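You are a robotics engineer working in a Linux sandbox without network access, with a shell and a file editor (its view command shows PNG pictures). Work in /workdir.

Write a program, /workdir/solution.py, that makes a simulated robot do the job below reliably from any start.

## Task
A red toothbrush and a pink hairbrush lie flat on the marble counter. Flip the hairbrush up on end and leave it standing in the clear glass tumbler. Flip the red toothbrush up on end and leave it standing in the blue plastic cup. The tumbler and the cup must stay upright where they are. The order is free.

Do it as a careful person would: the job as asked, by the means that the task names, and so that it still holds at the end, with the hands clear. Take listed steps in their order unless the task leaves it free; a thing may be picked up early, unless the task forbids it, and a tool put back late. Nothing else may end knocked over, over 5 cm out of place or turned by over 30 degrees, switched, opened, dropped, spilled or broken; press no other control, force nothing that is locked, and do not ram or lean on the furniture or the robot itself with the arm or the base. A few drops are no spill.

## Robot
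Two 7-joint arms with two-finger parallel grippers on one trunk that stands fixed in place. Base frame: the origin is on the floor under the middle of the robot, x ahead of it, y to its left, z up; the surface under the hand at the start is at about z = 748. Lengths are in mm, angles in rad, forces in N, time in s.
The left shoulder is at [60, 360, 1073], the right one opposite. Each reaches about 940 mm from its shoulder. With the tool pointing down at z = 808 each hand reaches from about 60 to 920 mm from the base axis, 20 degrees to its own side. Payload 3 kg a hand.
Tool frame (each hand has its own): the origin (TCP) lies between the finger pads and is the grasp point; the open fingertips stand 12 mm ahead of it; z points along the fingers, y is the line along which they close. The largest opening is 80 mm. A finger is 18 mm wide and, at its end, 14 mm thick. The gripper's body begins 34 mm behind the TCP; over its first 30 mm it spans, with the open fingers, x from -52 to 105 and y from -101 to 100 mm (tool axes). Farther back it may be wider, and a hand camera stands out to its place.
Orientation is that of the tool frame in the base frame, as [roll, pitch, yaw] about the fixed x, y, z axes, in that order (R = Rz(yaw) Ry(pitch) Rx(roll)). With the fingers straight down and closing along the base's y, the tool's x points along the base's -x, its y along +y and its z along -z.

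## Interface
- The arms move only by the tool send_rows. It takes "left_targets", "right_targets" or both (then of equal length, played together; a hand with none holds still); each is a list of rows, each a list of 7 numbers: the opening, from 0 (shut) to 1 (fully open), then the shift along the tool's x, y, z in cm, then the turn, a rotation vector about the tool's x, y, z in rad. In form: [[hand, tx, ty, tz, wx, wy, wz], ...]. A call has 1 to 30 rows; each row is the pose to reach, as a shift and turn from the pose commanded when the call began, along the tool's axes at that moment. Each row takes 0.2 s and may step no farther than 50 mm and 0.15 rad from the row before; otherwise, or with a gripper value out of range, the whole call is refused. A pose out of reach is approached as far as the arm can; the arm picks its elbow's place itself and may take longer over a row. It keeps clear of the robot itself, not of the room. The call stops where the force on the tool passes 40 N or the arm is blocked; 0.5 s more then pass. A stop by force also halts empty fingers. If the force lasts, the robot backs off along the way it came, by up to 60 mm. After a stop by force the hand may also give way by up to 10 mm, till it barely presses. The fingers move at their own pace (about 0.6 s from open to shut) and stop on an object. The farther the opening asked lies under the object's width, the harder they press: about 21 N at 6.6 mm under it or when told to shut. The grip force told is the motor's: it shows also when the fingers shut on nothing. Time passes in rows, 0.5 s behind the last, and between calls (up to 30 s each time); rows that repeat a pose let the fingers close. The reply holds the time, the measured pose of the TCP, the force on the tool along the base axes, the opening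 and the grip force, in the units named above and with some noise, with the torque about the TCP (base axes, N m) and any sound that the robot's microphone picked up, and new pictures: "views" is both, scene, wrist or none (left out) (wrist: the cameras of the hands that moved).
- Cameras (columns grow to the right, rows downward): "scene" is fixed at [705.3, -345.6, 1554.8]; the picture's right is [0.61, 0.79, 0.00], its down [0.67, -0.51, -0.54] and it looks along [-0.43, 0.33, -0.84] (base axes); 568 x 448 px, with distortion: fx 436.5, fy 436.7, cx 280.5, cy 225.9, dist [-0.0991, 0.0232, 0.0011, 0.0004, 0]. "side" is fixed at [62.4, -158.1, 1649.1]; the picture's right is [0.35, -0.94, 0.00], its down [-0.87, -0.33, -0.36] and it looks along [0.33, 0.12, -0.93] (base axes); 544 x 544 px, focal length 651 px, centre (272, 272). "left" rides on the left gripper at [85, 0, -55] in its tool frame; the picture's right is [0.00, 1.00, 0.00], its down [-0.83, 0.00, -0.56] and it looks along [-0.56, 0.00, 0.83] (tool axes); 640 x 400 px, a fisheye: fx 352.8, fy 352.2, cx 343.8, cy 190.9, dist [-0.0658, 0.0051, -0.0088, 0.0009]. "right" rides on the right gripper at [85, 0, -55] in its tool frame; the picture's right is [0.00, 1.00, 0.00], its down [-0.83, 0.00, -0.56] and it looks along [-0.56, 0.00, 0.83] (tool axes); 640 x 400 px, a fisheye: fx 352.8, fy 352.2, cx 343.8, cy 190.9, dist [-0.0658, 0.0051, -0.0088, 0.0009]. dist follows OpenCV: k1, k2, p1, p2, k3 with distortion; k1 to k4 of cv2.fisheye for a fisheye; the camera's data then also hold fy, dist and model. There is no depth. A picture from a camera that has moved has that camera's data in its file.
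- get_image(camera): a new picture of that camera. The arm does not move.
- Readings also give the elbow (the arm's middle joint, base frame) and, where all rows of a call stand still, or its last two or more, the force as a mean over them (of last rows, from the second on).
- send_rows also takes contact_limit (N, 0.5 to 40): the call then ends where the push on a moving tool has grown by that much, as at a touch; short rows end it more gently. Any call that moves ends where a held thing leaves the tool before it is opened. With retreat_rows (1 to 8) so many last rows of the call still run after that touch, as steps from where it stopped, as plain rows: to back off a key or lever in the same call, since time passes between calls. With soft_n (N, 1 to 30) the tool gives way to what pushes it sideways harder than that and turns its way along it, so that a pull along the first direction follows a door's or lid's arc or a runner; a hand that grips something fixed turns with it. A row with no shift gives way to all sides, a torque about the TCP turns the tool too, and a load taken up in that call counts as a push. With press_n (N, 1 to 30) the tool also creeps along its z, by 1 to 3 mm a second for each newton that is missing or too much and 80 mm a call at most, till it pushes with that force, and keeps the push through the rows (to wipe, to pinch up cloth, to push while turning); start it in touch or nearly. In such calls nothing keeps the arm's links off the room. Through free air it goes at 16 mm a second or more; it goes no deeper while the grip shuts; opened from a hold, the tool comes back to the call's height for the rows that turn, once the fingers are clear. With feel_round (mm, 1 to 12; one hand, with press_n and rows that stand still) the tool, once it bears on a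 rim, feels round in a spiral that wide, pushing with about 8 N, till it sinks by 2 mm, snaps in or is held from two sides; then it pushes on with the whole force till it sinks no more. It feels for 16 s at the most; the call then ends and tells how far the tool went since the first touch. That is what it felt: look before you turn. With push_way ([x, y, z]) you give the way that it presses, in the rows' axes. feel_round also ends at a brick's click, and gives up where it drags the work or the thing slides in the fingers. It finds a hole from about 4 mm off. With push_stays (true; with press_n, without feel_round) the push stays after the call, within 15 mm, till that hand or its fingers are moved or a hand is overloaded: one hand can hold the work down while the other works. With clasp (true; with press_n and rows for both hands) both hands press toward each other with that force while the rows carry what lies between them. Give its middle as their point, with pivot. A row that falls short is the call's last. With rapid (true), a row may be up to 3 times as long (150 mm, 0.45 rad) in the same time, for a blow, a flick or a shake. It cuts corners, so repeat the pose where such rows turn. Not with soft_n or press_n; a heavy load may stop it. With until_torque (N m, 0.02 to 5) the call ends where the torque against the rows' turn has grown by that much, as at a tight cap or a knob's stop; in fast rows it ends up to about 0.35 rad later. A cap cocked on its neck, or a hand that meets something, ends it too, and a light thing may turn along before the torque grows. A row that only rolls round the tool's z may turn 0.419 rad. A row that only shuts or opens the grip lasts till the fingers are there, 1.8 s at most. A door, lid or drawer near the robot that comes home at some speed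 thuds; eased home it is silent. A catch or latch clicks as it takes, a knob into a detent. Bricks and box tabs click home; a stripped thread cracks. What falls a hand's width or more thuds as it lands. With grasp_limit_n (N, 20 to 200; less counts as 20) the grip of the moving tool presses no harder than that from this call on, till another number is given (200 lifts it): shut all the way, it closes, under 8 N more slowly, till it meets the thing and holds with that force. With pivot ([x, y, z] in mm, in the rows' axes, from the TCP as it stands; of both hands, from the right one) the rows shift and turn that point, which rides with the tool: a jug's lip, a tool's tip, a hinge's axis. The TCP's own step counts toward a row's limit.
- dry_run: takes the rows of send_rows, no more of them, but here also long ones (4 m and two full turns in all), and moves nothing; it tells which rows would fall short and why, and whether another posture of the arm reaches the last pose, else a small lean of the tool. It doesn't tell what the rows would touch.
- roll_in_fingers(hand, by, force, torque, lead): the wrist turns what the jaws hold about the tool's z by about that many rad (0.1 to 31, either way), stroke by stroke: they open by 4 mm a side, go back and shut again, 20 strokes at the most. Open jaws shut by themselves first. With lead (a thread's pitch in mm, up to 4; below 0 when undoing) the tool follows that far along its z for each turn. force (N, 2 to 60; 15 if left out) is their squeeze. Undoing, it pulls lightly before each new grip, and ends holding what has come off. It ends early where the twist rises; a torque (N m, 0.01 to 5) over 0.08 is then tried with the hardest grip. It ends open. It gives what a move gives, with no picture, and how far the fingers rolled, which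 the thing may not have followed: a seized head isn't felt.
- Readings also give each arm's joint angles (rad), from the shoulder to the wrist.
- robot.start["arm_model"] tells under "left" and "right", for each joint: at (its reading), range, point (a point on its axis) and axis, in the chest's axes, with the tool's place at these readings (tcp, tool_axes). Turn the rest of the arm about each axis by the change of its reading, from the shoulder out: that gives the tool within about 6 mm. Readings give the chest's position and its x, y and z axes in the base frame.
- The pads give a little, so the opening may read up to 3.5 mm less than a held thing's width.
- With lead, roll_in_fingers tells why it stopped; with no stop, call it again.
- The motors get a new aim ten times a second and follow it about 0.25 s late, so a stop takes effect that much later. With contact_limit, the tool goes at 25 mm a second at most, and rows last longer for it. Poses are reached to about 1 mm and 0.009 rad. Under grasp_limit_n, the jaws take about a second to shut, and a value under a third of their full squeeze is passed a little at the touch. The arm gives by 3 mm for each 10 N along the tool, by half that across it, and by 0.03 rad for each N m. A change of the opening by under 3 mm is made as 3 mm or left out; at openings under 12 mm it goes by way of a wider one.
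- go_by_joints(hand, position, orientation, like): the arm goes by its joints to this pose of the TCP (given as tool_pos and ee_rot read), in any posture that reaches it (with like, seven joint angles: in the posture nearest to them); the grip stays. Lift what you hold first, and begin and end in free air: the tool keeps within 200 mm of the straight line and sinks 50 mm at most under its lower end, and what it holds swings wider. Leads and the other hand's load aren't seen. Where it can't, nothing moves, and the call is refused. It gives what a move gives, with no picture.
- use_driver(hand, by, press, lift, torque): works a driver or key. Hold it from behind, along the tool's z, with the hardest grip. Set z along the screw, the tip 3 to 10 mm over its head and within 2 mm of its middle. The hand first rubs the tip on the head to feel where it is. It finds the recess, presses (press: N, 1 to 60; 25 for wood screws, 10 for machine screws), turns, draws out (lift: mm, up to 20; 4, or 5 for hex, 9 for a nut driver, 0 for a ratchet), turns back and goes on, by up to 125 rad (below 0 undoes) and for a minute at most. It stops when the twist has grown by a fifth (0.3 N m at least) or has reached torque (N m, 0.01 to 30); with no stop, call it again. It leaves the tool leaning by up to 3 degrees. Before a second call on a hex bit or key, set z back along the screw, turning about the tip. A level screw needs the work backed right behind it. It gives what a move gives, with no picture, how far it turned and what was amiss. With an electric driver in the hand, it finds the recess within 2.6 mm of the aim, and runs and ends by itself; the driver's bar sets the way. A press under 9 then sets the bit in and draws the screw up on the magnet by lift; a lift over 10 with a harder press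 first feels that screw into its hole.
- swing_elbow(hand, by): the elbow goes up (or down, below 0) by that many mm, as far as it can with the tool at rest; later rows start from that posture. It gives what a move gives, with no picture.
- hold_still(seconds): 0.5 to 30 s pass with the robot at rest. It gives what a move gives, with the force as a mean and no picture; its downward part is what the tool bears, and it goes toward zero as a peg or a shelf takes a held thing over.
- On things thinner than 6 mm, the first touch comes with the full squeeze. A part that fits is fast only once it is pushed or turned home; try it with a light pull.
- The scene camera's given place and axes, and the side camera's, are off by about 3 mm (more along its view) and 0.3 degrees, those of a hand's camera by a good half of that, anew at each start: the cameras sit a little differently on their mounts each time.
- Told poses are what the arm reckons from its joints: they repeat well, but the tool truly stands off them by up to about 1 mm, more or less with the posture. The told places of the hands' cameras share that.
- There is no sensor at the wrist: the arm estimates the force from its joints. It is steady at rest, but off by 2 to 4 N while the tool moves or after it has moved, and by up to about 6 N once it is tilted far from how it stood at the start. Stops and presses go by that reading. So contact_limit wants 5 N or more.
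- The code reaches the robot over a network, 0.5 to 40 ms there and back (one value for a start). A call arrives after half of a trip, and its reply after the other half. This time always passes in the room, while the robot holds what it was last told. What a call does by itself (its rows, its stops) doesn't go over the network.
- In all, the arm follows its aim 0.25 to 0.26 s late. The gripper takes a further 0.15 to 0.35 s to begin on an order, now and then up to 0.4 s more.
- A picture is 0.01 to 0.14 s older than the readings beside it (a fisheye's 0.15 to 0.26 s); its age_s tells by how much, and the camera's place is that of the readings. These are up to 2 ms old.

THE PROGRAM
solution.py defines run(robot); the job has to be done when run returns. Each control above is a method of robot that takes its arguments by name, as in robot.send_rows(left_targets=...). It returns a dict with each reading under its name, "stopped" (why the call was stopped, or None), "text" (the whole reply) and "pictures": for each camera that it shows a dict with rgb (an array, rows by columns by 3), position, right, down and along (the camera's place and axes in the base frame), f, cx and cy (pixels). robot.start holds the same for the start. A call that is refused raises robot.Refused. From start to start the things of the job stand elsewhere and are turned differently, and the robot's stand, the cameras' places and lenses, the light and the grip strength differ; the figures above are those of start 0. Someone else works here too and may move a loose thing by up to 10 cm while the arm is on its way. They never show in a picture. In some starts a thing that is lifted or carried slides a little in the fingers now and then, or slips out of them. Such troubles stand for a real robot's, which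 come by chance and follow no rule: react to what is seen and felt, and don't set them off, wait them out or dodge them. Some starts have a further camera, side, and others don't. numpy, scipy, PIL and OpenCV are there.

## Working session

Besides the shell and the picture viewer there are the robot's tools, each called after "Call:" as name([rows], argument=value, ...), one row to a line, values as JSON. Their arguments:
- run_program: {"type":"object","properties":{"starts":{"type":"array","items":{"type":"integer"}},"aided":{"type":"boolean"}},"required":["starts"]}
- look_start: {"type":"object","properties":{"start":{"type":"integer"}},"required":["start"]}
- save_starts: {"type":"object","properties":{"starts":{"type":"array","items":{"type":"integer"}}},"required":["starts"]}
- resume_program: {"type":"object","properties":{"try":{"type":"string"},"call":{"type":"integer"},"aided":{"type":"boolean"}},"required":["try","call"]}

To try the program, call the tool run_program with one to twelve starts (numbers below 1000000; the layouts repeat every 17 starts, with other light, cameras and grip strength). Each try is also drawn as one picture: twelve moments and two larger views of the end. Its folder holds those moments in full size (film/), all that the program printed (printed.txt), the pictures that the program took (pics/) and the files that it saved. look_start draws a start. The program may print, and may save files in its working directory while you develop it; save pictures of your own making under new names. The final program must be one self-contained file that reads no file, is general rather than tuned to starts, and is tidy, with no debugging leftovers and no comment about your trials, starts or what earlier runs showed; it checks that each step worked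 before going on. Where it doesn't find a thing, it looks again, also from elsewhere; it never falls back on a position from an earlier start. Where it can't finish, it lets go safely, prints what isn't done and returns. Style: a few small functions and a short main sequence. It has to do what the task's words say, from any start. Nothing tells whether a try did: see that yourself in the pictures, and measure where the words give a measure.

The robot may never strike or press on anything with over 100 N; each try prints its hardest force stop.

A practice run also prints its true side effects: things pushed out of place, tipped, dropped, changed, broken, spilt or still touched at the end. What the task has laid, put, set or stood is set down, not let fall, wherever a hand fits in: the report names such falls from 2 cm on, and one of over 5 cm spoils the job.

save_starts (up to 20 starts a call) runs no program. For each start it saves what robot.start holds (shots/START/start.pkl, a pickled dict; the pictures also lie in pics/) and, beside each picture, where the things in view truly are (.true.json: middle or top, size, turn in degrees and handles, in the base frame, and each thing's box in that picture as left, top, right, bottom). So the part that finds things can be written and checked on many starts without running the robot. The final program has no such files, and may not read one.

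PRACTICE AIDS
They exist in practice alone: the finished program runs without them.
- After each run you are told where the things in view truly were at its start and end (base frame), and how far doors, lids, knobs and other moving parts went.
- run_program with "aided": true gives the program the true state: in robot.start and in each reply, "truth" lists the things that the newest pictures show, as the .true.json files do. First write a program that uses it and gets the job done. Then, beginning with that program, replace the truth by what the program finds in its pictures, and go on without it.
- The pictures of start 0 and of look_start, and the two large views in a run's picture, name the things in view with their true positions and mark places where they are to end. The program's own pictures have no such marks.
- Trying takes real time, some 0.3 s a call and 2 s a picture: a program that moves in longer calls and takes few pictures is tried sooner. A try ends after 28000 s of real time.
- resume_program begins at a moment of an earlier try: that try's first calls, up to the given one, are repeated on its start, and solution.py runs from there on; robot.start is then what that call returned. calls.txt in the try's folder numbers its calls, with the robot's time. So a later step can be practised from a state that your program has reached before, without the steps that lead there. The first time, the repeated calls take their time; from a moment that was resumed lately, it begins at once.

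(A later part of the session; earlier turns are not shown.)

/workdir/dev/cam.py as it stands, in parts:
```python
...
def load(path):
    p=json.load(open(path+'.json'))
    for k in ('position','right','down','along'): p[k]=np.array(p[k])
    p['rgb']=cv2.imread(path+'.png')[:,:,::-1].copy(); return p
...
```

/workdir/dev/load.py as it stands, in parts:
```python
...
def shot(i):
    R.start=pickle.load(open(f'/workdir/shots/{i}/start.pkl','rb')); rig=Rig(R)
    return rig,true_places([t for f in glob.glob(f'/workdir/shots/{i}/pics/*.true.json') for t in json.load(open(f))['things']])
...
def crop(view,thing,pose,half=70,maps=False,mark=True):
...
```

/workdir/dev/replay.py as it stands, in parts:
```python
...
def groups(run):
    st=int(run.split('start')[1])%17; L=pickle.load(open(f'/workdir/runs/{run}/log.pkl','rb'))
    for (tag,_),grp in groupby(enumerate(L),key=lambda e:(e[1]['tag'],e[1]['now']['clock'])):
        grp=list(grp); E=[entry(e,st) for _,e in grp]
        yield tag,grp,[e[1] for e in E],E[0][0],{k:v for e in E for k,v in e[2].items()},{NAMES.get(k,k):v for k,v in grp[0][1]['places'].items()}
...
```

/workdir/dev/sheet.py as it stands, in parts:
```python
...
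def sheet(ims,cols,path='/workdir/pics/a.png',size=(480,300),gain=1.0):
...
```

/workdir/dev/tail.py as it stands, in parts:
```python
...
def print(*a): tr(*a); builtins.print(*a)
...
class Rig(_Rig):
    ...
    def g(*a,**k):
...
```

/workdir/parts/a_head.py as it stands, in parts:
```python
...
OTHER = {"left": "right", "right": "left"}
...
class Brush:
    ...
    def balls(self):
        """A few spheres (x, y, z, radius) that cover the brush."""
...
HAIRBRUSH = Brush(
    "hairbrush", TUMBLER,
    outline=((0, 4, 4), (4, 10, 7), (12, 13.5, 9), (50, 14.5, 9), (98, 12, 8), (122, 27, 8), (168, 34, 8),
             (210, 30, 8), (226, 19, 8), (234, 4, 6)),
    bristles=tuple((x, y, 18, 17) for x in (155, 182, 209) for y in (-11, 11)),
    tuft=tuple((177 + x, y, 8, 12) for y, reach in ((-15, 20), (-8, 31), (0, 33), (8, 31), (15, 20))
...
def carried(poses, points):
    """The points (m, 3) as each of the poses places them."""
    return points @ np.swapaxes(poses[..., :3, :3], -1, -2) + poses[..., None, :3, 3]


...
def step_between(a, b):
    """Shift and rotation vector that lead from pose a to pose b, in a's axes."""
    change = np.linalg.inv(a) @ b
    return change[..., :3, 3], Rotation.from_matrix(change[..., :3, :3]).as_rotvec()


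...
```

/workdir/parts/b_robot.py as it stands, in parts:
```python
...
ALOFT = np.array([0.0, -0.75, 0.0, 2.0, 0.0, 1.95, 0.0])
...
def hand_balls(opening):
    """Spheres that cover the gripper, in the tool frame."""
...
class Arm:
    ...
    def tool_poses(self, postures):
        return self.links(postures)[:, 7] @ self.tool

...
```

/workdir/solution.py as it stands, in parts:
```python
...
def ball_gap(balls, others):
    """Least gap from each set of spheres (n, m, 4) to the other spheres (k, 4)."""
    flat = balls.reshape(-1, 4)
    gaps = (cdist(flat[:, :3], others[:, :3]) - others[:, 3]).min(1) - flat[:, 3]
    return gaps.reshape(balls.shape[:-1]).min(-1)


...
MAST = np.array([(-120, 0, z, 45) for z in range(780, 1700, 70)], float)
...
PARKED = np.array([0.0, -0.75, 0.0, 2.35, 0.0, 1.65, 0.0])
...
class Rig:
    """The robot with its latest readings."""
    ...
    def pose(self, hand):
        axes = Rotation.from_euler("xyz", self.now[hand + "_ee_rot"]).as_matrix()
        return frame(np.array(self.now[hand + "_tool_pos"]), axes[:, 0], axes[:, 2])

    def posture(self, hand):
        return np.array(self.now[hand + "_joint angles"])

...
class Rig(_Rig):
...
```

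```bash
cd /workdir && export OMP_NUM_THREADS=1 OPENBLAS_NUM_THREADS=1; cat > /tmp/a.py <<'E'
__name__='x'; exec(open('/workdir/dev/replay.py').read())
rig,_=shot(6); arm=rig.arms['right']
like=np.array([-0.07,-1.47,0.31,2.3,0.25,2.11,0.66]); stop=like+[0.47,0.48,-0.21,-0.14,-0.26,-0.14,0.04]
goal=arm.tool_poses(like[None])[0]
print(goal[:3,3], arm.low, arm.high)
for k in np.arange(0,4,0.25):
    p=ALOFT+k*(stop-ALOFT); T=arm.tool_poses(p[None])[0]; s,w=step_between(T,goal); b=arm.balls(p[None],hand_balls(80))[0]
    print(k,p,T[:3,3].round(),np.linalg.norm(s).round(),np.linalg.norm(w).round(2),(b[:,1]-b[:,3]).min().round())
E
python /tmp/a.py; grep -l "posture off" runs/0{1[5-9],2*}_start*/trace.txt; grep -h "posture off" runs/0{1[5-9],2*}_start*/trace.txt; grep -c refused runs/0{19,2*}_start*/trace.txt | grep -v ':0'
```

```text
[ 110.59 -232.4  1297.88] [-2.86 -1.73 -2.86  0.1  -2.86 -0.58 -3.65] [2.86 1.73 2.86 3.04 2.86 3.12 2.08]
0.0 [ 0.   -0.75  0.    2.    0.    1.95  0.  ] [ 319. -360. 1348.] 249.0 0.58 -478.0
0.25 [ 0.1  -0.81  0.03  2.04 -0.    1.95  0.18] [ 299. -327. 1346.] 216.0 0.52 -493.0
0.5 [ 0.2  -0.87  0.05  2.08 -0.01  1.96  0.35] [ 276. -299. 1343.] 184.0 0.45 -510.0
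0.75 [ 0.3  -0.93  0.08  2.12 -0.01  1.96  0.53] [ 250. -276. 1339.] 152.0 0.38 -529.0
1.0 [ 0.4  -0.99  0.1   2.16 -0.01  1.97  0.7 ] [ 223. -258. 1333.] 121.0 0.31 -550.0
1.25 [ 0.5  -1.05  0.12  2.2  -0.01  1.97  0.88] [ 196. -245. 1327.] 91.0 0.23 -573.0
1.5 [ 0.6  -1.11  0.15  2.24 -0.02  1.98  1.05] [ 168. -237. 1319.] 62.0 0.15 -596.0
1.75 [ 0.7  -1.17  0.18  2.28 -0.02  1.98  1.23] [ 142. -233. 1311.] 34.0 0.07 -619.0
2.0 [ 0.8  -1.23  0.2   2.32 -0.02  1.99  1.4 ] [ 117. -233. 1302.] 7.0 0.03 -644.0
2.25 [ 0.9  -1.29  0.23  2.36 -0.02  1.99  1.58] [  94. -236. 1292.] 18.0 0.12 -668.0
2.5 [ 1.   -1.35  0.25  2.4  -0.03  2.    1.75] [  74. -242. 1282.] 41.0 0.21 -690.0
2.75 [ 1.1  -1.41  0.28  2.44 -0.03  2.    1.93] [  56. -250. 1271.] 63.0 0.31 -717.0
3.0 [ 1.2  -1.47  0.3   2.48 -0.03  2.01  2.1 ] [  42. -260. 1259.] 83.0 0.41 -741.0
3.25 [ 1.3  -1.53  0.33  2.52 -0.03  2.01  2.28] [  31. -271. 1248.] 102.0 0.52 -762.0
3.5 [ 1.4  -1.59  0.35  2.56 -0.04  2.02  2.45] [  22. -282. 1236.] 119.0 0.62 -780.0
3.75 [ 1.5  -1.65  0.38  2.6  -0.04  2.02  2.63] [  16. -292. 1224.] 134.0 0.73 -794.0
runs/019_start33/trace.txt
runs/020_start42/trace.txt
runs/020_start45/trace.txt
runs/021_start49/trace.txt
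runs/021_start50/trace.txt
runs/021_start57/trace.txt
runs/021_start61/trace.txt
  50.3    posture off [-0.13 -0.    0.13  0.    0.02  0.   -0.01]
  32.0    posture off [ 0.17  0.01 -0.17  0.   -0.01 -0.01  0.  ]
  77.7    posture off [ 0.12  0.   -0.12  0.   -0.01  0.    0.  ]
  38.8    posture off [-0.22  0.25  0.27 -0.38  0.56  0.57 -0.32]
 169.9    posture off [-0.15  0.    0.15  0.   -0.01  0.    0.01]
  22.2    posture off [ 0.47  0.48 -0.21 -0.14 -0.26 -0.14  0.04]
 148.2    posture off [ 0.26  0.16 -0.02 -0.16 -0.46 -0.4  -0.11]
 498.8    posture off [-0.13 -0.    0.14  0.   -0.01 -0.    0.01]
 531.8    posture off [ 0.13  0.   -0.13  0.   -0.    0.   -0.  ]
 550.9    posture off [-0.12  0.    0.13 -0.   -0.02  0.    0.01]
 814.3    posture off [ 0.12 -0.   -0.13  0.    0.01  0.   -0.01]
runs/019_start19/trace.txt:1
runs/019_start21/trace.txt:1
runs/021_start61/trace.txt:21
```

```bash
cd /workdir && cat parts/*.py > solution.py && cat >> solution.py <<'E'


def run(robot):
    np.set_printoptions(precision=2,suppress=True,linewidth=200)
    robot.start.setdefault
    rig=Rig(robot)
    def go(hand,q):
        arm=rig.arms[hand]; pose=arm.tool_poses(q[None])[0]
        try:
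            rig.now=robot.go_by_joints(hand=hand,position=pose[:3,3].tolist(),like=q.tolist(),orientation=Rotation.from_matrix(pose[:3,:3]).as_euler("xyz").tolist())
        except robot.Refused as e:
            print('refused',q,e); return False
        b=arm.balls(q[None],hand_balls(80)); 
        print(hand,q,'off',rig.posture(hand)-q,'mast %.0f col %.0f'%(ball_gap(b,MAST)[0],ball_gap(b[:,8:],arm.column)[0]),rig.now['stopped'])
        return np.abs(rig.posture(hand)-q).max()<0.15
    like=np.array([-0.07,-1.47,0.31,2.3,0.25,2.11,0.66])
    go('left',PARKED); go('right',ALOFT)
    for k in np.linspace(0.3,1.1,9):
        if not go('right',ALOFT+k*(like-ALOFT)): break
    go('right',ALOFT)
    m=np.array([-1,1,-1,1,-1,1,-1])
    for goal in (like*m, np.array([0,-1.7,0,2.0,0,1.95,0]), np.array([0,-1.7,0,2.6,0,1.95,0]), np.array([-1.2,-0.75,0,2.6,0,1.95,0]), np.array([0,-1.3,-0.9,2.3,0,1.95,0])):
        go('left',ALOFT)
        for k in np.linspace(0.3,1.0,8):
            if not go('left',ALOFT+k*(goal-ALOFT)): break
E
```

```text
(no output)
```

Call:
run_program(starts=[57], aided=true)

```text
start 57: the program ran to its end; ended at 68 s after 54 calls; force stops 0; side effects: none; picture: runs/022_start57/film.png
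truly, at the start (base frame, mm): hairbrush middle [358.0, 277.0, 768.0], turned -52.0 degrees; tumbler top [287.0, -151.0, 760.0], turned -150.0 degrees; toothbrush middle [396.0, -167.0, 756.0], turned -100.0 degrees; beaker top [404.0, -393.0, 752.0], turned -177.0 degrees; plastic cup middle [404.0, -393.0, 798.0], turned -177.0 degrees; soap pump bottle pump middle [897.0, -10.0, 906.0], slid to -0.0 (shut 0.0, open 13.0); lid middle [895.0, -135.0, 949.0], turned -80.0 degrees; blue cloth middle [609.0, -384.0, 749.0], its own corners [[462.0, -529.0, 749.0], [743.0, -531.0, 749.0], [751.0, -248.0, 749.0], [470.0, -245.0, 749.0]], 100% lying open; bar of soap middle [785.0, -150.0, 772.0], turned -81.0 degrees; soap pump bottle middle [900.0, -20.0, 816.0], turned -75.0 degrees; mouthwash bottle middle [895.0, -135.0, 854.0], turned -80.0 degrees; soap dish middle [785.0, -150.0, 760.0], turned -85.0 degrees; tumbler middle [287.0, -151.0, 794.0], turned -150.0 degrees; top vanity drawer middle [498.0, -233.0, 653.0], slid to 0.0 (shut 0.0, open 575.0); spray bottle trigger middle [833.0, -467.0, 973.0], turned to -0.0 degrees (shut 0.0, open 20.0); sponge middle [798.0, -287.0, 764.0]
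truly, at the end (base frame, mm): hairbrush middle [358.0, 277.0, 768.0], turned -52.0 degrees; tumbler top [287.0, -151.0, 760.0], turned -150.0 degrees; toothbrush middle [396.0, -167.0, 756.0], turned -100.0 degrees; beaker top [404.0, -393.0, 752.0], turned -177.0 degrees; socket switch middle [620.0, -535.0, 1147.0], turned to -7.0 degrees (shut -7.0, open 7.0)
truly, parts that move: soap pump bottle pump slides from 0 (shut) to 13 (open) mm: -0 at the start, -0 to -0 on the way, -0 at the end; top vanity drawer slides from 0 (shut) to 575 (open) mm: 0 at the start, 0 to 0 on the way, 0 at the end; spray bottle trigger turns from 0 (shut) to 20 (open) degrees: -0 at the start, -0 to -0 on the way, -0 at the end; socket switch turns from -7 (shut) to 7 (open) degrees: -7 at the start, -7 to -7 on the way, -7 at the end
03 col 212 None
left [ 0.   -1.13  0.    2.24  0.    1.95  0.  ] off [ 0.  0.  0. -0.  0.  0.  0.] mast 205 col 193 None
left [ 0.   -1.23  0.    2.3   0.    1.95  0.  ] off [ 0.  0.  0. -0.  0.  0.  0.] mast 210 col 174 None
left [ 0.   -1.32  0.    2.36  0.    1.95  0.  ] off [ 0.  0. -0. -0.  0.  0.  0.] mast 208 col 155 None
left [ 0.   -1.42  0.    2.42  0.    1.95  0.  ] off [ 0.  0.  0. -0. -0.  0. -0.] mast 201 col 135 None
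left [ 0.   -1.51  0.    2.48  0.    1.95  0.  ] off [ 0.  0.  0. -0.  0.  0.  0.] mast 195 col 116 None
left [ 0.   -1.6   0.    2.54  0.    1.95  0.  ] off [ 0.    0.01  0.   -0.    0.    0.01  0.  ] mast 191 col 97 None
left [ 0.   -1.7   0.    2.6   0.    1.95  0.  ] off [ 0. -0.  0. -0.  0.  0.  0.] mast 190 col 79 None
left [ 0.   -0.75  0.    2.    0.    1.95  0.  ] off [ 0.  0.  0. -0. -0.  0.  0.] mast 199 col 265 None
left [-0.36 -0.75  0.    2.18  0.    1.95  0.  ] off [-0.01  0.    0.    0.    0.01  0.   -0.  ] mast 152 col 212 None
left [-0.48 -0.75  0.    2.24  0.    1.95  0.  ] off [ 0.02 -0.   -0.01  0.   -0.01 -0.    0.01] mast 141 col 193 None
left [-0.6  -0.75  0.    2.3   0.    1.95  0.  ] off [-0.01  0.    0.01 -0.    0.    0.   -0.01] mast 126 col 174 None
left [-0.72 -0.75  0.    2.36  0.    1.95  0.  ] off [ 0.03  0.   -0.02  0.   -0.01  0.    0.02] mast 107 col 154 None
left [-0.84 -0.75  0.    2.42  0.    1.95  0.  ] off [ 0.03  0.   -0.02 -0.   -0.01  0.    0.02] mast 91 col 135 None
left [-0.96 -0.75  0.    2.48  0.    1.95  0.  ] off [ 0.  0. -0.  0.  0.  0.  0.] mast 80 col 116 None
left [-1.08 -0.75  0.    2.54  0.    1.95  0.  ] off [ 0.02  0.   -0.01  0.   -0.    0.    0.01] mast 76 col 97 None
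left [-1.2  -0.75  0.    2.6   0.    1.95  0.  ] off [ 0.03  0.   -0.03 -0.   -0.01 -0.    0.02] mast 77 col 79 None
left [ 0.   -0.75  0.    2.    0.    1.95  0.  ] off [ 0.  0. -0.  0.  0.  0.  0.] mast 199 col 265 None
left [ 0.   -0.92 -0.27  2.09  0.    1.95  0.  ] off [-0.01  0.01  0.01 -0.    0.01  0.   -0.01] mast 221 col 240 None
left [ 0.   -0.97 -0.36  2.12  0.    1.95  0.  ] off [-0.02  0.01  0.01 -0.    0.01  0.   -0.01] mast 231 col 231 None
left [ 0.   -1.02 -0.45  2.15  0.    1.95  0.  ] off [-0.02  0.01  0.01  0.    0.01 -0.   -0.01] mast 241 col 222 None
left [ 0.   -1.08 -0.54  2.18  0.    1.95  0.  ] off [-0.09  0.05  0.03 -0.    0.04  0.   -0.07] mast 241 col 212 None
left [ 0.   -1.14 -0.63  2.21  0.    1.95  0.  ] off [-0.29  0.17  0.09 -0.01  0.12  0.02 -0.24] mast 241 col 203 None
```

```bash
cd /workdir && cat runs/022_start57/printed.txt | head -34
```

```text
left [ 0.   -0.75  0.    2.35  0.    1.65  0.  ] off [ 0.  0.  0. -0.  0.  0.  0.] mast 199 col 184 None
right [ 0.   -0.75  0.    2.    0.    1.95  0.  ] off [-0.01 -0.    0.01  0.    0.01 -0.01 -0.01] mast 199 col 265 None
right [-0.02 -0.97  0.09  2.09  0.07  2.    0.2 ] off [ 0. -0.  0. -0.  0. -0. -0.] mast 188 col 223 None
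right [-0.03 -1.04  0.12  2.12  0.1   2.01  0.26] off [-0.01  0.    0.   -0.    0.   -0.   -0.01] mast 185 col 208 None
right [-0.04 -1.11  0.15  2.15  0.12  2.03  0.33] off [-0.02 -0.    0.    0.    0.    0.   -0.01] mast 166 col 194 None
right [-0.04 -1.18  0.19  2.18  0.15  2.05  0.4 ] off [ 0.01  0.    0.    0.   -0.    0.    0.  ] mast 146 col 180 None
right [-0.05 -1.25  0.22  2.21  0.17  2.06  0.46] off [-0.   -0.    0.    0.    0.   -0.   -0.01] mast 124 col 166 None
right [-0.06 -1.33  0.25  2.24  0.2   2.08  0.53] off [ 0.  0.  0. -0.  0.  0.  0.] mast 105 col 154 None
right [-0.06 -1.4   0.28  2.27  0.23  2.09  0.59] off [-0.01 -0.    0.   -0.    0.    0.   -0.  ] mast 89 col 141 None
right [-0.07 -1.47  0.31  2.3   0.25  2.11  0.66] off [ 0.    0.    0.    0.   -0.   -0.    0.01] mast 70 col 130 None
right [-0.08 -1.54  0.34  2.33  0.28  2.13  0.73] off [ 0.33  0.11  0.    0.02 -0.09 -0.07  0.28] mast 52 col 119 None
right [ 0.   -0.75  0.    2.    0.    1.95  0.  ] off [-0.  0.  0.  0.  0. -0. -0.] mast 199 col 265 None
left [ 0.   -0.75  0.    2.    0.    1.95  0.  ] off [ 0. -0.  0.  0. -0. -0. -0.] mast 199 col 265 None
left [ 0.02 -0.97 -0.09  2.09 -0.07  2.   -0.2 ] off [-0.01  0.    0.   -0.    0.   -0.   -0.  ] mast 211 col 223 None
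left [ 0.03 -1.04 -0.12  2.12 -0.1   2.01 -0.26] off [ 0.  0. -0.  0. -0.  0.  0.] mast 219 col 208 None
left [ 0.04 -1.11 -0.15  2.15 -0.12  2.03 -0.33] off [ 0.01 -0.   -0.   -0.   -0.    0.    0.01] mast 226 col 194 None
left [ 0.04 -1.18 -0.19  2.18 -0.15  2.05 -0.4 ] off [ 0.   -0.   -0.    0.    0.    0.    0.01] mast 233 col 180 None
left [ 0.05 -1.25 -0.22  2.21 -0.17  2.06 -0.46] off [-0.01  0.   -0.   -0.    0.    0.   -0.01] mast 242 col 166 None
left [ 0.06 -1.33 -0.25  2.24 -0.2   2.08 -0.53] off [ 0.  0. -0. -0. -0. -0.  0.] mast 252 col 154 None
left [ 0.06 -1.4  -0.28  2.27 -0.22  2.09 -0.59] off [-0.01  0.    0.   -0.    0.   -0.   -0.01] mast 254 col 141 None
left [ 0.07 -1.47 -0.31  2.3  -0.25  2.11 -0.66] off [ 0.  0.  0. -0. -0.  0.  0.] mast 255 col 130 None
left [ 0.   -0.75  0.    2.    0.    1.95  0.  ] off [-0.    0.    0.   -0.    0.    0.01  0.  ] mast 199 col 265 None
left [ 0.   -1.03  0.    2.    0.    1.95  0.  ] off [-0. -0.  0.  0.  0. -0.  0.] mast 203 col 265 None
left [ 0.   -1.13  0.    2.    0.    1.95  0.  ] off [-0.  0.  0. -0.  0.  0.  0.] mast 205 col 265 None
left [ 0.   -1.23  0.    2.    0.    1.95  0.  ] off [-0.  0.  0. -0.  0.  0.  0.] mast 193 col 265 None
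left [ 0.   -1.32  0.    2.    0.    1.95  0.  ] off [-0.  0.  0.  0.  0. -0.  0.] mast 185 col 265 None
left [ 0.   -1.42  0.    2.    0.    1.95  0.  ] off [-0.  0.  0.  0. -0. -0. -0.] mast 176 col 265 None
left [ 0.   -1.51  0.    2.    0.    1.95  0.  ] off [-0. -0. -0.  0.  0. -0.  0.] mast 175 col 265 None
left [ 0.   -1.6   0.    2.    0.    1.95  0.  ] off [-0.  0.  0. -0.  0.  0.  0.] mast 182 col 265 None
left [ 0.   -1.7   0.    2.    0.    1.95  0.  ] off [-1.6   0.58 -0.55 -0.13  0.62  0.53 -1.34] mast 195 col 265 None
left [ 0.   -0.75  0.    2.    0.    1.95  0.  ] off [ 0.  0.  0.  0. -0.  0.  0.] mast 199 col 265 None
left [ 0.   -1.03  0.    2.18  0.    1.95  0.  ] off [ 0.  0.  0. -0. -0.  0.  0.] mast 203 col 212 None
left [ 0.   -1.13  0.    2.24  0.    1.95  0.  ] off [ 0.  0.  0. -0.  0.  0.  0.] mast 205 col 193 None
left [ 0.   -1.23  0.    2.3   0.    1.95  0.  ] off [ 0.  0.  0. -0.  0.  0.  0.] mast 210 col 174 None
```

```bash
cd /workdir && export OMP_NUM_THREADS=1 OPENBLAS_NUM_THREADS=1; cat > /tmp/a.py <<'E'
__name__='x'; exec(open('/workdir/dev/replay.py').read())
rig,_=shot(6)
def info(h,q):
    arm=rig.arms[h]; q=np.array(q,float); b=arm.balls(q[None],hand_balls(80))[0]; w=b[11,:3]; e=(b[3,:3]+b[4,:3])/2
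    return np.r_[w,e,ball_gap(b[None],MAST)[0],arm.tool_poses(q[None])[0,:3,3]]
for h,q in (('right',[-0.07,-1.47,0.31,2.3,0.25,2.11,0.66]),('right',[-0.08,-1.54,0.34,2.33,0.28,2.13,0.73]),('left',[0,-1.6,0,2,0,1.95,0]),('left',[0,-1.7,0,2,0,1.95,0]),('left',[0,-1.7,0,2.6,0,1.95,0]),('left',[0,-1.02,-.45,2.15,0,1.95,0]),('left',[0,-1.08,-.54,2.18,0,1.95,0]),('left',[0,-1.14,-.63,2.21,0,1.95,0]),('left',[0.07,-1.47,-0.31,2.3,-0.25,2.11,-0.66]),('left',ALOFT),('left',PARKED)):
    print(h,q,info(h,q).round())
rows=[]
for f in sorted(glob.glob('runs/0[12]*_start*/log.pkl')):
    if int(f[5:8])<17: continue
    seen=set()
    for e in pickle.load(open(f,'rb')):
        for h in OTHER:
            q=tuple(np.round(e['now'][h+'_joint angles'],1))
            if q not in seen and np.abs(q-PARKED).max()>0.1 and np.abs(q-ALOFT).max()>0.1:
                seen.add(q); rows.append(np.r_[q,info(h,q),h=='left'])
rows=np.array(rows); print(len(rows))
for name,i in (('j2',1),('wrist x',7),('elbow x',10),('mast',13)):
    print(name,np.percentile(rows[:,i],[0,1,3,10,50]))
print(rows[np.argsort(rows[:,7])[:12]].round(1))
E
python /tmp/a.py
```

```text
right [-0.07, -1.47, 0.31, 2.3, 0.25, 2.11, 0.66] [ -11. -225. 1487. -244. -313. 1183.   70.  111. -232. 1298.]
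right [-0.08, -1.54, 0.34, 2.33, 0.28, 2.13, 0.73] [ -28. -213. 1470. -250. -308. 1160.   52.   97. -223. 1283.]
left [0, -1.6, 0, 2, 0, 1.95, 0] [-185.  360. 1532. -258.  360. 1146.  182.   24.  360. 1449.]
left [0, -1.7, 0, 2, 0, 1.95, 0] [-229.  360. 1505. -264.  360. 1114.  195.  -13.  360. 1444.]
left [0, -1.7, 0, 2.6, 0, 1.95, 0] [ -15.  360. 1417. -264.  360. 1114.  190.  129.  360. 1244.]
left [0, -1.02, -0.45, 2.15, 0, 1.95, 0] [ 122.  555. 1509. -170.  396. 1302.  241.  229.  504. 1318.]
left [0, -1.08, -0.54, 2.18, 0, 1.95, 0] [  95.  589. 1487. -185.  402. 1284.  241.  210.  525. 1304.]
left [0, -1.14, -0.63, 2.21, 0, 1.95, 0] [  69.  619. 1460. -199.  409. 1265.  241.  192.  543. 1288.]
left [0.07, -1.47, -0.31, 2.3, -0.25, 2.11, -0.66] [ -11.  495. 1487. -244.  407. 1183.  255.  111.  488. 1298.]
left [ 0.   -0.75  0.    2.    0.    1.95  0.  ] [ 243.  360. 1560.  -95.  360. 1360.  199.  319.  360. 1348.]
left [ 0.   -0.75  0.    2.35  0.    1.65  0.  ] [ 291.  360. 1432.  -95.  360. 1360.  199.  356.  360. 1216.]
662
j2 [-1.6  -1.2  -0.72 -0.59  0.3 ]
wrist x [ -4.41  84.32 133.43 228.2  367.42]
elbow x [-233.24 -112.3   -46.     22.58  183.28]
mast [  8.04  25.56  47.25 109.49 257.48]
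[[   1.4   -1.2    0.3    2.8   -0.2    1.3    1.1   -4.4  230.2 1323.6   -9.3  617.9 1260.9   64.3   86.1  103.1 1161.6    1. ]
 [   1.4   -1.2    0.3    2.8   -0.2    1.3    1.    -4.4  230.2 1323.6   -9.3  617.9 1260.9   60.7   86.1  103.1 1161.6    1. ]
 [   0.4   -1.2    0.7    2.6    0.8    1.1   -0.4   36.1  124.4 1333.9 -211.   416.9 1246.2   15.9  154.3  -13.4 1201.1    1. ]
 [   0.6   -1.2    0.4    2.6    0.5    1.5   -0.3   56.7  196.4 1385.1 -178.6  484.2 1258.3   79.8  127.4   87.2 1201.6    1. ]
 [   0.4   -1.2    0.7    2.7    0.8    1.1   -0.4   57.8  136.2 1303.4 -211.   416.9 1246.2   44.1  175.3   12.7 1156.6    1. ]
 [  -0.4   -1.6   -0.     2.8    0.1    1.8   -0.4   68.9 -363.7 1362.3 -233.2 -236.  1146.2   99.5  184.3 -388.6 1170.8    0. ]
 [   1.5   -0.2   -0.     2.6   -1.2    1.4   -0.7   83.8   22.5 1171.7   61.2  342.  1399.    68.8  261.9    3.2 1035.6    1. ]
 [   1.6    0.1   -0.1    2.6   -1.4    1.5   -0.4   84.7    8.5 1067.4   64.8  246.6 1379.2   71.   283.5    9.4  962.4    1. ]
 [   1.5   -0.1   -0.     2.5   -1.1    1.5   -0.8   86.1   -9.8 1168.2   63.5  309.6 1395.6   61.8  264.3    0.5 1031.4    1. ]
 [   1.6    0.1   -0.1    2.5   -1.3    1.5   -0.5   86.5  -21.4 1092.9   64.8  246.6 1379.2   75.7  280.7  -14.7  979.5    1. ]
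 [   1.6   -0.    -0.1    2.5   -1.3    1.6   -0.6   86.6  -17.5 1130.7   65.8  277.8 1389.    77.6  288.3   -7.4 1031.6    1. ]
 [   1.6   -0.1   -0.1    2.5   -1.3    1.6   -0.6   86.9   -9.8 1168.    66.7  309.7 1395.6   76.7  288.3   -9.7 1067.9    1. ]]
```

```bash
cd /workdir && export OMP_NUM_THREADS=1 OPENBLAS_NUM_THREADS=1; cat > /tmp/a.py <<'E'
__name__='x'; exec(open('/workdir/dev/replay.py').read())
ims=[]
for n,(tag,grp,views,rig,pl,places) in enumerate(groups('021_start61')):
    t=grp[0][1]['now']['clock']
    if 150<t<190:
        print(n,tag,t,[g[1]['cam'] for g in grp])
        for v in views: ims.append(crop(v,HAIRBRUSH,pl[HAIRBRUSH],150,mark=False))
        T=[x for g in grp for x in g[1]['truth'] if x['name']=='hairbrush']
print(T[0])
sheet(ims,5,'/tmp/s.png',(300,300))
E
python /tmp/a.py; cat dev/sheet.py; sed -n 40,75p runs/021_start61/calls.txt
```

```text
14 let_go 155.6 ['left', 'right']
15 survey 164.6 ['left', 'right', 'scene', 'side']
16 pick 181.9 ['right']
17 pick 185.8 ['right']
{'name': 'hairbrush', 'centre': [407.0, 284.0, 769.0], 'size': [234.0, 68.0, 40.0], 'yaw': 149.0, 'tilt': 116, 'foot_top_z': [716.0, 822.0], 'handles': [[473.0, 256.0, 766.0]]}
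import numpy as np, cv2
def sheet(ims,cols,path='/workdir/pics/a.png',size=(480,300),gain=1.0):
    out=[]
    for im in ims:
        tag=''
        if isinstance(im,tuple): im,tag=im
        s=min(size[0]/im.shape[1],size[1]/im.shape[0]); t=np.zeros((size[1],size[0],3),np.uint8)
        r=cv2.resize(np.clip(im.astype(np.float32)*gain,0,255).astype(np.uint8),None,fx=s,fy=s,interpolation=cv2.INTER_AREA if s<1 else cv2.INTER_CUBIC)[:size[1],:size[0]]
        t[:r.shape[0],:r.shape[1]]=r if r.ndim==3 else r[...,None]
        cv2.putText(t,str(tag),(3,14),0,0.5,(255,255,0)); out.append(t)
    while len(out)%cols: out.append(np.zeros_like(out[0]))
    cv2.imwrite(path,np.vstack([np.hstack(out[i:i+cols]) for i in range(0,len(out),cols)])[:,:,::-1])
40 62.5 s send_rows
41 64.6 s send_rows
42 64.7 s get_image
43 64.7 s get_image
44 68.4 s go_by_joints
45 70.6 s go_by_joints
46 73.2 s go_by_joints
47 75.7 s go_by_joints
48 77.3 s go_by_joints
49 79.3 s send_rows
50 79.3 s get_image
51 79.4 s get_image
52 79.5 s get_image
53 79.5 s get_image
54 87.9 s send_rows
55 89.2 s go_by_joints
56 91.1 s go_by_joints
57 92.9 s go_by_joints
58 95.2 s go_by_joints
59 97.2 s go_by_joints
60 97.2 s get_image
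61 101.0 s send_rows
62 101.1 s get_image
63 101.2 s get_image
64 101.3 s get_image
65 101.3 s get_image
66 103.0 s send_rows
67 104.5 s send_rows
68 106.9 s send_rows
69 106.9 s get_image
70 107.0 s get_image
71 110.9 s go_by_joints
72 112.8 s go_by_joints
73 113.9 s go_by_joints
74 116.7 s go_by_joints
75 116.7 s get_image
```

View /tmp/s.png

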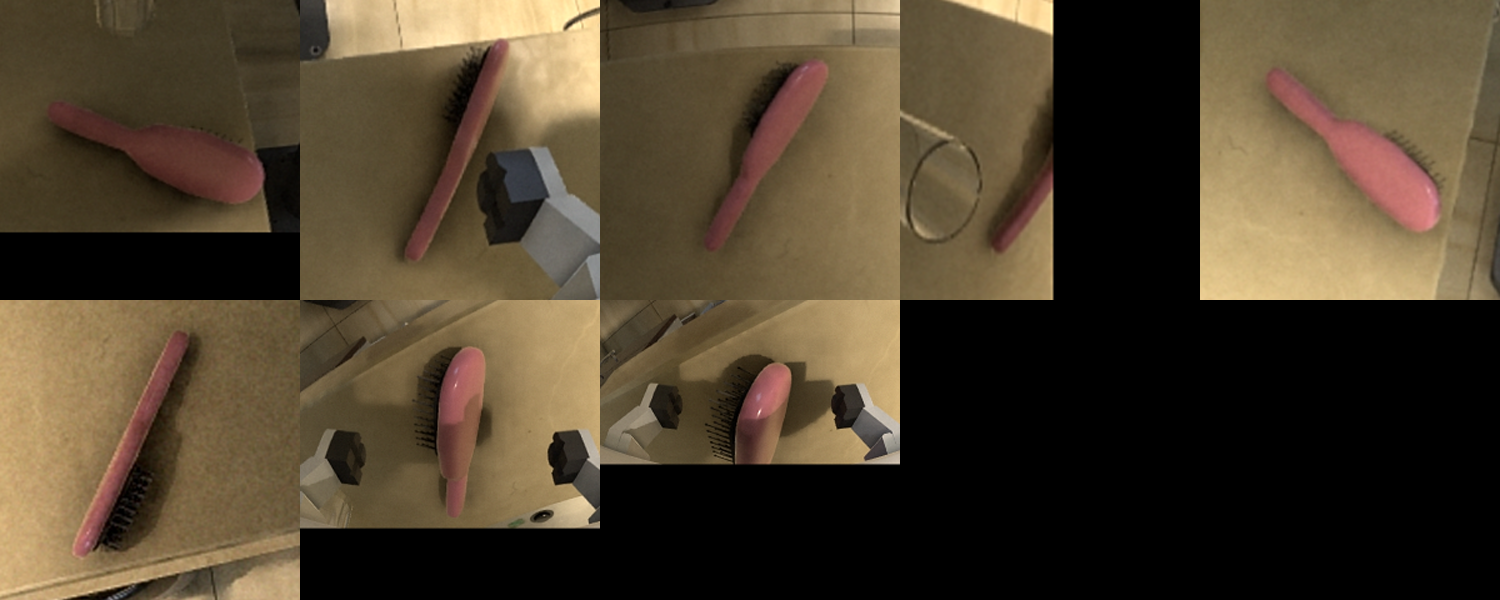

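```bash
cd /workdir && grep -v '  survey' runs/021_start49/trace.txt | cut -c1-170 | head -48; cat runs/0{19,20,21}_start*/trace.txt | grep 'PLAN hair' | awk '{print $5,$9,$11,$13}' | sort | uniq -c | sort -rn; grep -h "slipped\|left the tool" runs/0{1[0-9],2*}_start*/printed.txt | sort | uniq -c; grep -l "slipped\|left the tool" runs/0{1[0-9],2*}_start*/printed.txt
```

```text
   4.1 SURVEY missing [] cpu 7.2
   4.1 PLAN toothbrush left stand cost 8.7 d 142 tilt 16 side 1 toward -18 cpu 4.5
  27.1  watcher at [-155. -277.  480.] cpu 0.2
  27.1    aim m0.95 d5 err [ 2. -2.  0.  2. -1.  0.]
  31.7    aim m0.93 d0 err [ 2. -2.  0.  1. -1.  0.]
  36.5  pick None w 7.7
  38.8    stopped go_by_joints stopped (left hand): the held thing left the tool; the commanded pose is now the measured one
  38.8    posture off [-0.22  0.25  0.27 -0.38  0.56  0.57 -0.32]
  41.8 Setback: the left arm was stopped: stopped (left hand): the held thing left the tool; the commanded pose is now the measured one.
  45.3    let_go tooth OK n9 m0.83 e0.50 [ 657. -179.  753.] [ 0.8 -0.6  0. ] d211 err [ 2. -2.  0.  1. -4.  0.]
  58.3 SURVEY missing [] cpu 1.3
  58.3 PLAN toothbrush right stand cost 9.1 d 147 tilt 8 side 1 toward -108 cpu 2.1
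  72.0  watcher at [-266.  454.  445.] cpu 0.2
  72.0    aim m0.93 d4 err [ 3.  0.  0.  2. -0.  0.]
  76.7    aim m0.65 d4 err [ 0.  3.  0. -1.  1.  0.]
  81.3  pick None w 9.4
  81.3    stopped send_rows stopped in row 5 (right hand): the held thing left the tool; the commanded pose is now the measured one
  82.7 Setback: the toothbrush slipped out of the fingers.
  88.6    let_go tooth OK n2 m0.87 e0.60 [ 663. -179.  753.] [ 0.82 -0.57  0.  ] d7 err [2. 0. 0. 2. 0. 0.]
  97.6 SURVEY missing [] cpu 1.1
  97.6 PLAN toothbrush right stand cost 9.0 d 142 tilt 16 side 1 toward -108 cpu 2.2
 111.2  watcher at [-267.  454.  444.] cpu 0.1
 111.2    aim m0.93 d4 err [ 2. -1.  0.  2. -0.  0.]
 115.8    aim m0.58 d2 err [ 1.  1.  0.  0. -0.  0.]
 120.8  pick None w 8.0
 127.8    insert plast OK n1 m0.84 e0.14 [ 608. -331.  748.]  d3 err [0. 2.]
 127.8    held m0.55 e0.17 butt [ 1.6  1.4 -3. ] deg [ 0.4 -1.2 -0.4] err [  3.   7.   1.  -3. -11.   1.]
 133.2    insert plast OK n1 m0.79 e0.11 [ 609. -331.  748.]  d3 err [1. 2.]
 133.2    held m0.65 e0.19 butt [ 0.2  1.3 -4.1] deg [ 0.9 -2.1 -0.4] err [ 4.  2.  1. -2. -9.  0.]
 137.0  insert True w 7.3
 142.7    let_go tooth OK n1 m0.74 e0.44 [ 617. -313.  757.] [-0.14 -0.43  0.89] d22 err [ 6.  1.  6. -1. -7.  1.]
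 149.7 SURVEY missing [] cpu 1.1
 149.7 PLAN hairbrush left stand cost 7.9 d 168 tilt -0 side 1 toward 36 cpu 2.5
 162.7  watcher at [ 150. -249.  309.] cpu 0.4
 162.7    aim m0.88 d5 err [3. 4. 0. 0. 3. 0.]
 166.5    aim m0.87 d1 err [3. 5. 0. 1. 4. 0.]
 172.1  pick None w 67.2
 178.7    insert tumbl OK n1 m0.58 e0.17 [506. -33. 748.]  d0 err [-2. -2.]
 178.7    held m0.70 e0.38 butt [2.1 0.9 1.5] deg [-1.2 -0.5 -0.2] err [-5. -5.  5. 22. 14.  3.]
 183.8    insert tumbl OK n1 m0.53 e0.13 [506. -33. 748.]  d0 err [-2. -2.]
 183.8    held m0.69 e0.43 butt [-1.8  0.4  2.1] deg [-1.2  0.5 -0.1] err [ -6. -10.   5.  19.  18.   2.]
 186.5    stopped send_rows stopped in row 2 (left hand): the force on the tool changed by as much as was asked; the commanded pose now li
 187.9  insert False w 67.2
 191.7    insert tumbl OK n1 m0.58 e0.17 [505. -33. 748.]  d0 err [-3. -2.]
 191.7    held m0.66 e0.36 butt [-0.1  0.7  1.9] deg [-2.6  1.  -0.2] err [ -2. -19.   6.  20.  24.   5.]
 196.8    insert tumbl OK n1 m0.54 e0.13 [506. -33. 748.]  d0 err [-2. -2.]
 196.8    held m0.65 e0.40 butt [-0.3  0.4  2.5] deg [-3.2  1.  -0.2] err [ -3. -20.   7.  20.  24.   4.]
 199.4    stopped send_rows stopped in row 2 (left hand): the force on the tool changed by as much as was asked; the commanded pose now li
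     42 stand 168 -0 1
     11 stand 166 -8 1
      4 stand 170 8 1
      2 shift 55 -0 1
      1 stand 171 16 1
      1 stand 150 -0 1
      1 stand 148 -8 1
      1 stand 136 -0 1
      1 stand 134 -8 1
      1 -3 53.0 [1.1, -3.7, 2.5] 0.0 stopped in row 2 (left hand): the held thing left the tool; the commanded pose is now the measured one [('tooth', [417.0, -115.0, 838.0], 60, 752.0), ('plast', [433.0, -103.0, 799.0], 2, 748.0)]
      1 Setback: the brush slipped out of the fingers.
      3 Setback: the hairbrush slipped out of the fingers.
      1 Setback: the left arm was stopped: stopped (left hand): the held thing left the tool; the commanded pose is now the measured one.
      5 Setback: the right arm was stopped: stopped (right hand): the held thing left the tool; the commanded pose is now the measured one.
     18 Setback: the toothbrush slipped out of the fingers.
      1 w 0.0 stopped in row 3 (right hand): the held thing left the tool; the commanded pose is now the measured one
      1 w 0.0 stopped in row 6 (right hand): the held thing left the tool; the commanded pose is now the measured one
runs/012_start13/printed.txt
runs/013_start16/printed.txt
runs/014_start12/printed.txt
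runs/014_start2/printed.txt
runs/014_start4/printed.txt
runs/014_start9/printed.txt
runs/016_start5/printed.txt
runs/018_start4/printed.txt
runs/019_start30/printed.txt
runs/019_start32/printed.txt
runs/020_start36/printed.txt
runs/020_start42/printed.txt
runs/020_start45/printed.txt
runs/021_start48/printed.txt
runs/021_start49/printed.txt
runs/021_start50/printed.txt
runs/021_start61/printed.txt
```

```bash
cd /workdir && export OMP_NUM_THREADS=1 OPENBLAS_NUM_THREADS=1; grep -v '  survey' runs/021_start49/trace.txt | cut -c1-170 | sed -n 49,90p; cat > /tmp/a.py <<'E'
__name__='x'; exec(open('/workdir/dev/replay.py').read())
ims=[]
for n,(tag,grp,views,rig,pl,places) in enumerate(groups('021_start49')):
    t=grp[0][1]['now']['clock']
    if tag=='insert' and 175<t<193:
        e=grp[-1][1]; b=HAIRBRUSH; tool=rig.pose('left')
        T=[x for g in grp for x in g[1]['truth'] if x['name']=='hairbrush'][0]; print(T)
        print('est centre',carried(e['held'],np.array([[117,0,11]])), 'true in tool',carried(np.linalg.inv(tool),np.array([T['centre']])),'est in tool',carried(np.linalg.inv(tool)@e['held'],np.array([[117,0,11]])))
        for v in views: ims.append(crop(v,b,e['held'],150))
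sheet(ims,4,'/tmp/s.png',(360,360))
E
python /tmp/a.py
```

```text
 200.8  insert False w 66.8
 204.3    insert tumbl OK n1 m0.58 e0.17 [506. -33. 748.]  d0 err [-2. -2.]
 204.3    held m0.60 e0.31 butt [-0.9  0.7 -5.7] deg [-3.1 -1.2 -0.3] err [ -2. -20.   5.  18.  22.   6.]
 209.4    insert tumbl OK n1 m0.54 e0.13 [506. -33. 748.]  d0 err [-2. -2.]
 209.4    held m0.64 e0.38 butt [-1.4  0.   1.5] deg [-1.   0.5 -0.2] err [ -3. -23.   5.  19.  26.   3.]
 212.2    stopped send_rows stopped in row 2 (left hand): the force on the tool changed by as much as was asked; the commanded pose now li
 213.4  insert False w 66.8
 216.9    insert tumbl OK n1 m0.58 e0.17 [505. -33. 748.]  d0 err [-3. -2.]
 216.9    held m0.56 e0.26 butt [-0.3  0.7  0.9] deg [-2.7  0.5 -0.4] err [ -3. -20.   6.  21.  24.   5.]
 221.9    insert tumbl OK n1 m0.53 e0.13 [506. -33. 748.]  d0 err [-2. -2.]
 221.9    held m0.62 e0.36 butt [ 0.6 -0.1  1.3] deg [-0.8  0.6 -0.1] err [ -2. -22.   7.  19.  26.   5.]
 224.6    stopped send_rows stopped in row 2 (left hand): the force on the tool changed by as much as was asked; the commanded pose now li
 225.7  insert False w 66.8
 227.8 Setback: the hairbrush did not go into the tumbler.
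 232.4    stopped send_rows stopped in row 8 (left hand): the force on the tool changed by as much as was asked; the commanded pose now li
 237.8  lay_back None w 66.5
 243.3    let_go hairb OK n9 m0.80 e0.51 [558. 181. 757.] [-0.33  0.95  0.  ] d499 err [2. 3. 0. 2. 3. 0.]
 251.5 SURVEY missing [] cpu 0.9
 251.5 PLAN hairbrush left stand cost 8.2 d 166 tilt -8 side 1 toward 18 cpu 2.7
 264.5  watcher at [ 151. -250.  309.] cpu 0.3
 264.5    aim m0.92 d3 err [1. 2. 0. 2. 3. 0.]
 268.3    aim m0.90 d2 err [3. 4. 0. 2. 3. 0.]
 273.7  pick None w 67.2
 280.4    insert tumbl OK n1 m0.57 e0.16 [511. -32. 748.]  d5 err [ 3. -1.]
 280.4    held m0.61 e0.37 butt [ 1.7  0.1 -6.5] deg [ 2.5 -2.3 -0. ] err [-1. -7.  4. 25. 10.  4.]
 285.5    insert tumbl OK n1 m0.53 e0.13 [511. -32. 748.]  d6 err [ 3. -1.]
 285.5    held m0.64 e0.40 butt [-2.5 -0.5  0.1] deg [0.5 0.3 0.2] err [-2. -7.  3. 28.  8. -1.]
 289.8  insert True w 67.2
 295.7    let_go hairb OK n1 m0.79 e0.76 [485. -35. 764.] [0.55 0.14 0.82] d34 err [ -1.  -0.   4.  30.   5. -14.]
 303.7 SURVEY missing [] cpu 0.8
 303.7 Done: the toothbrush stands in the plastic cup.
 303.7 Done: the hairbrush stands in the tumbler.
{'name': 'hairbrush', 'centre': [507.0, -30.0, 989.0], 'size': [234.0, 68.0, 40.0], 'yaw': 30.0, 'tilt': 82, 'foot_top_z': [871.0, 1108.0], 'handles': [[508.0, -29.0, 918.0]]}
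est centre [[506.49 -31.49 994.55]] true in tool [[-54.38  -1.68  -5.46]] est in tool [[-49.05  -0.77  -7.47]]
{'name': 'hairbrush', 'centre': [510.0, -28.0, 911.0], 'size': [234.0, 68.0, 40.0], 'yaw': 25.0, 'tilt': 80, 'foot_top_z': [792.0, 1031.0], 'handles': [[508.0, -27.0, 840.0]]}
est centre [[508.47 -30.32 916.44]] true in tool [[-55.62  -2.1   -4.84]] est in tool [[-50.75  -1.19  -8.42]]
{'name': 'hairbrush', 'centre': [508.0, -26.0, 985.0], 'size': [234.0, 68.0, 40.0], 'yaw': 1.0, 'tilt': 83, 'foot_top_z': [864.0, 1106.0], 'handles': [[506.0, -19.0, 914.0]]}
est centre [[508.11 -29.53 992.32]] true in tool [[-55.94  -4.37  -4.2 ]] est in tool [[-48.97  -1.5   -7.25]]
```

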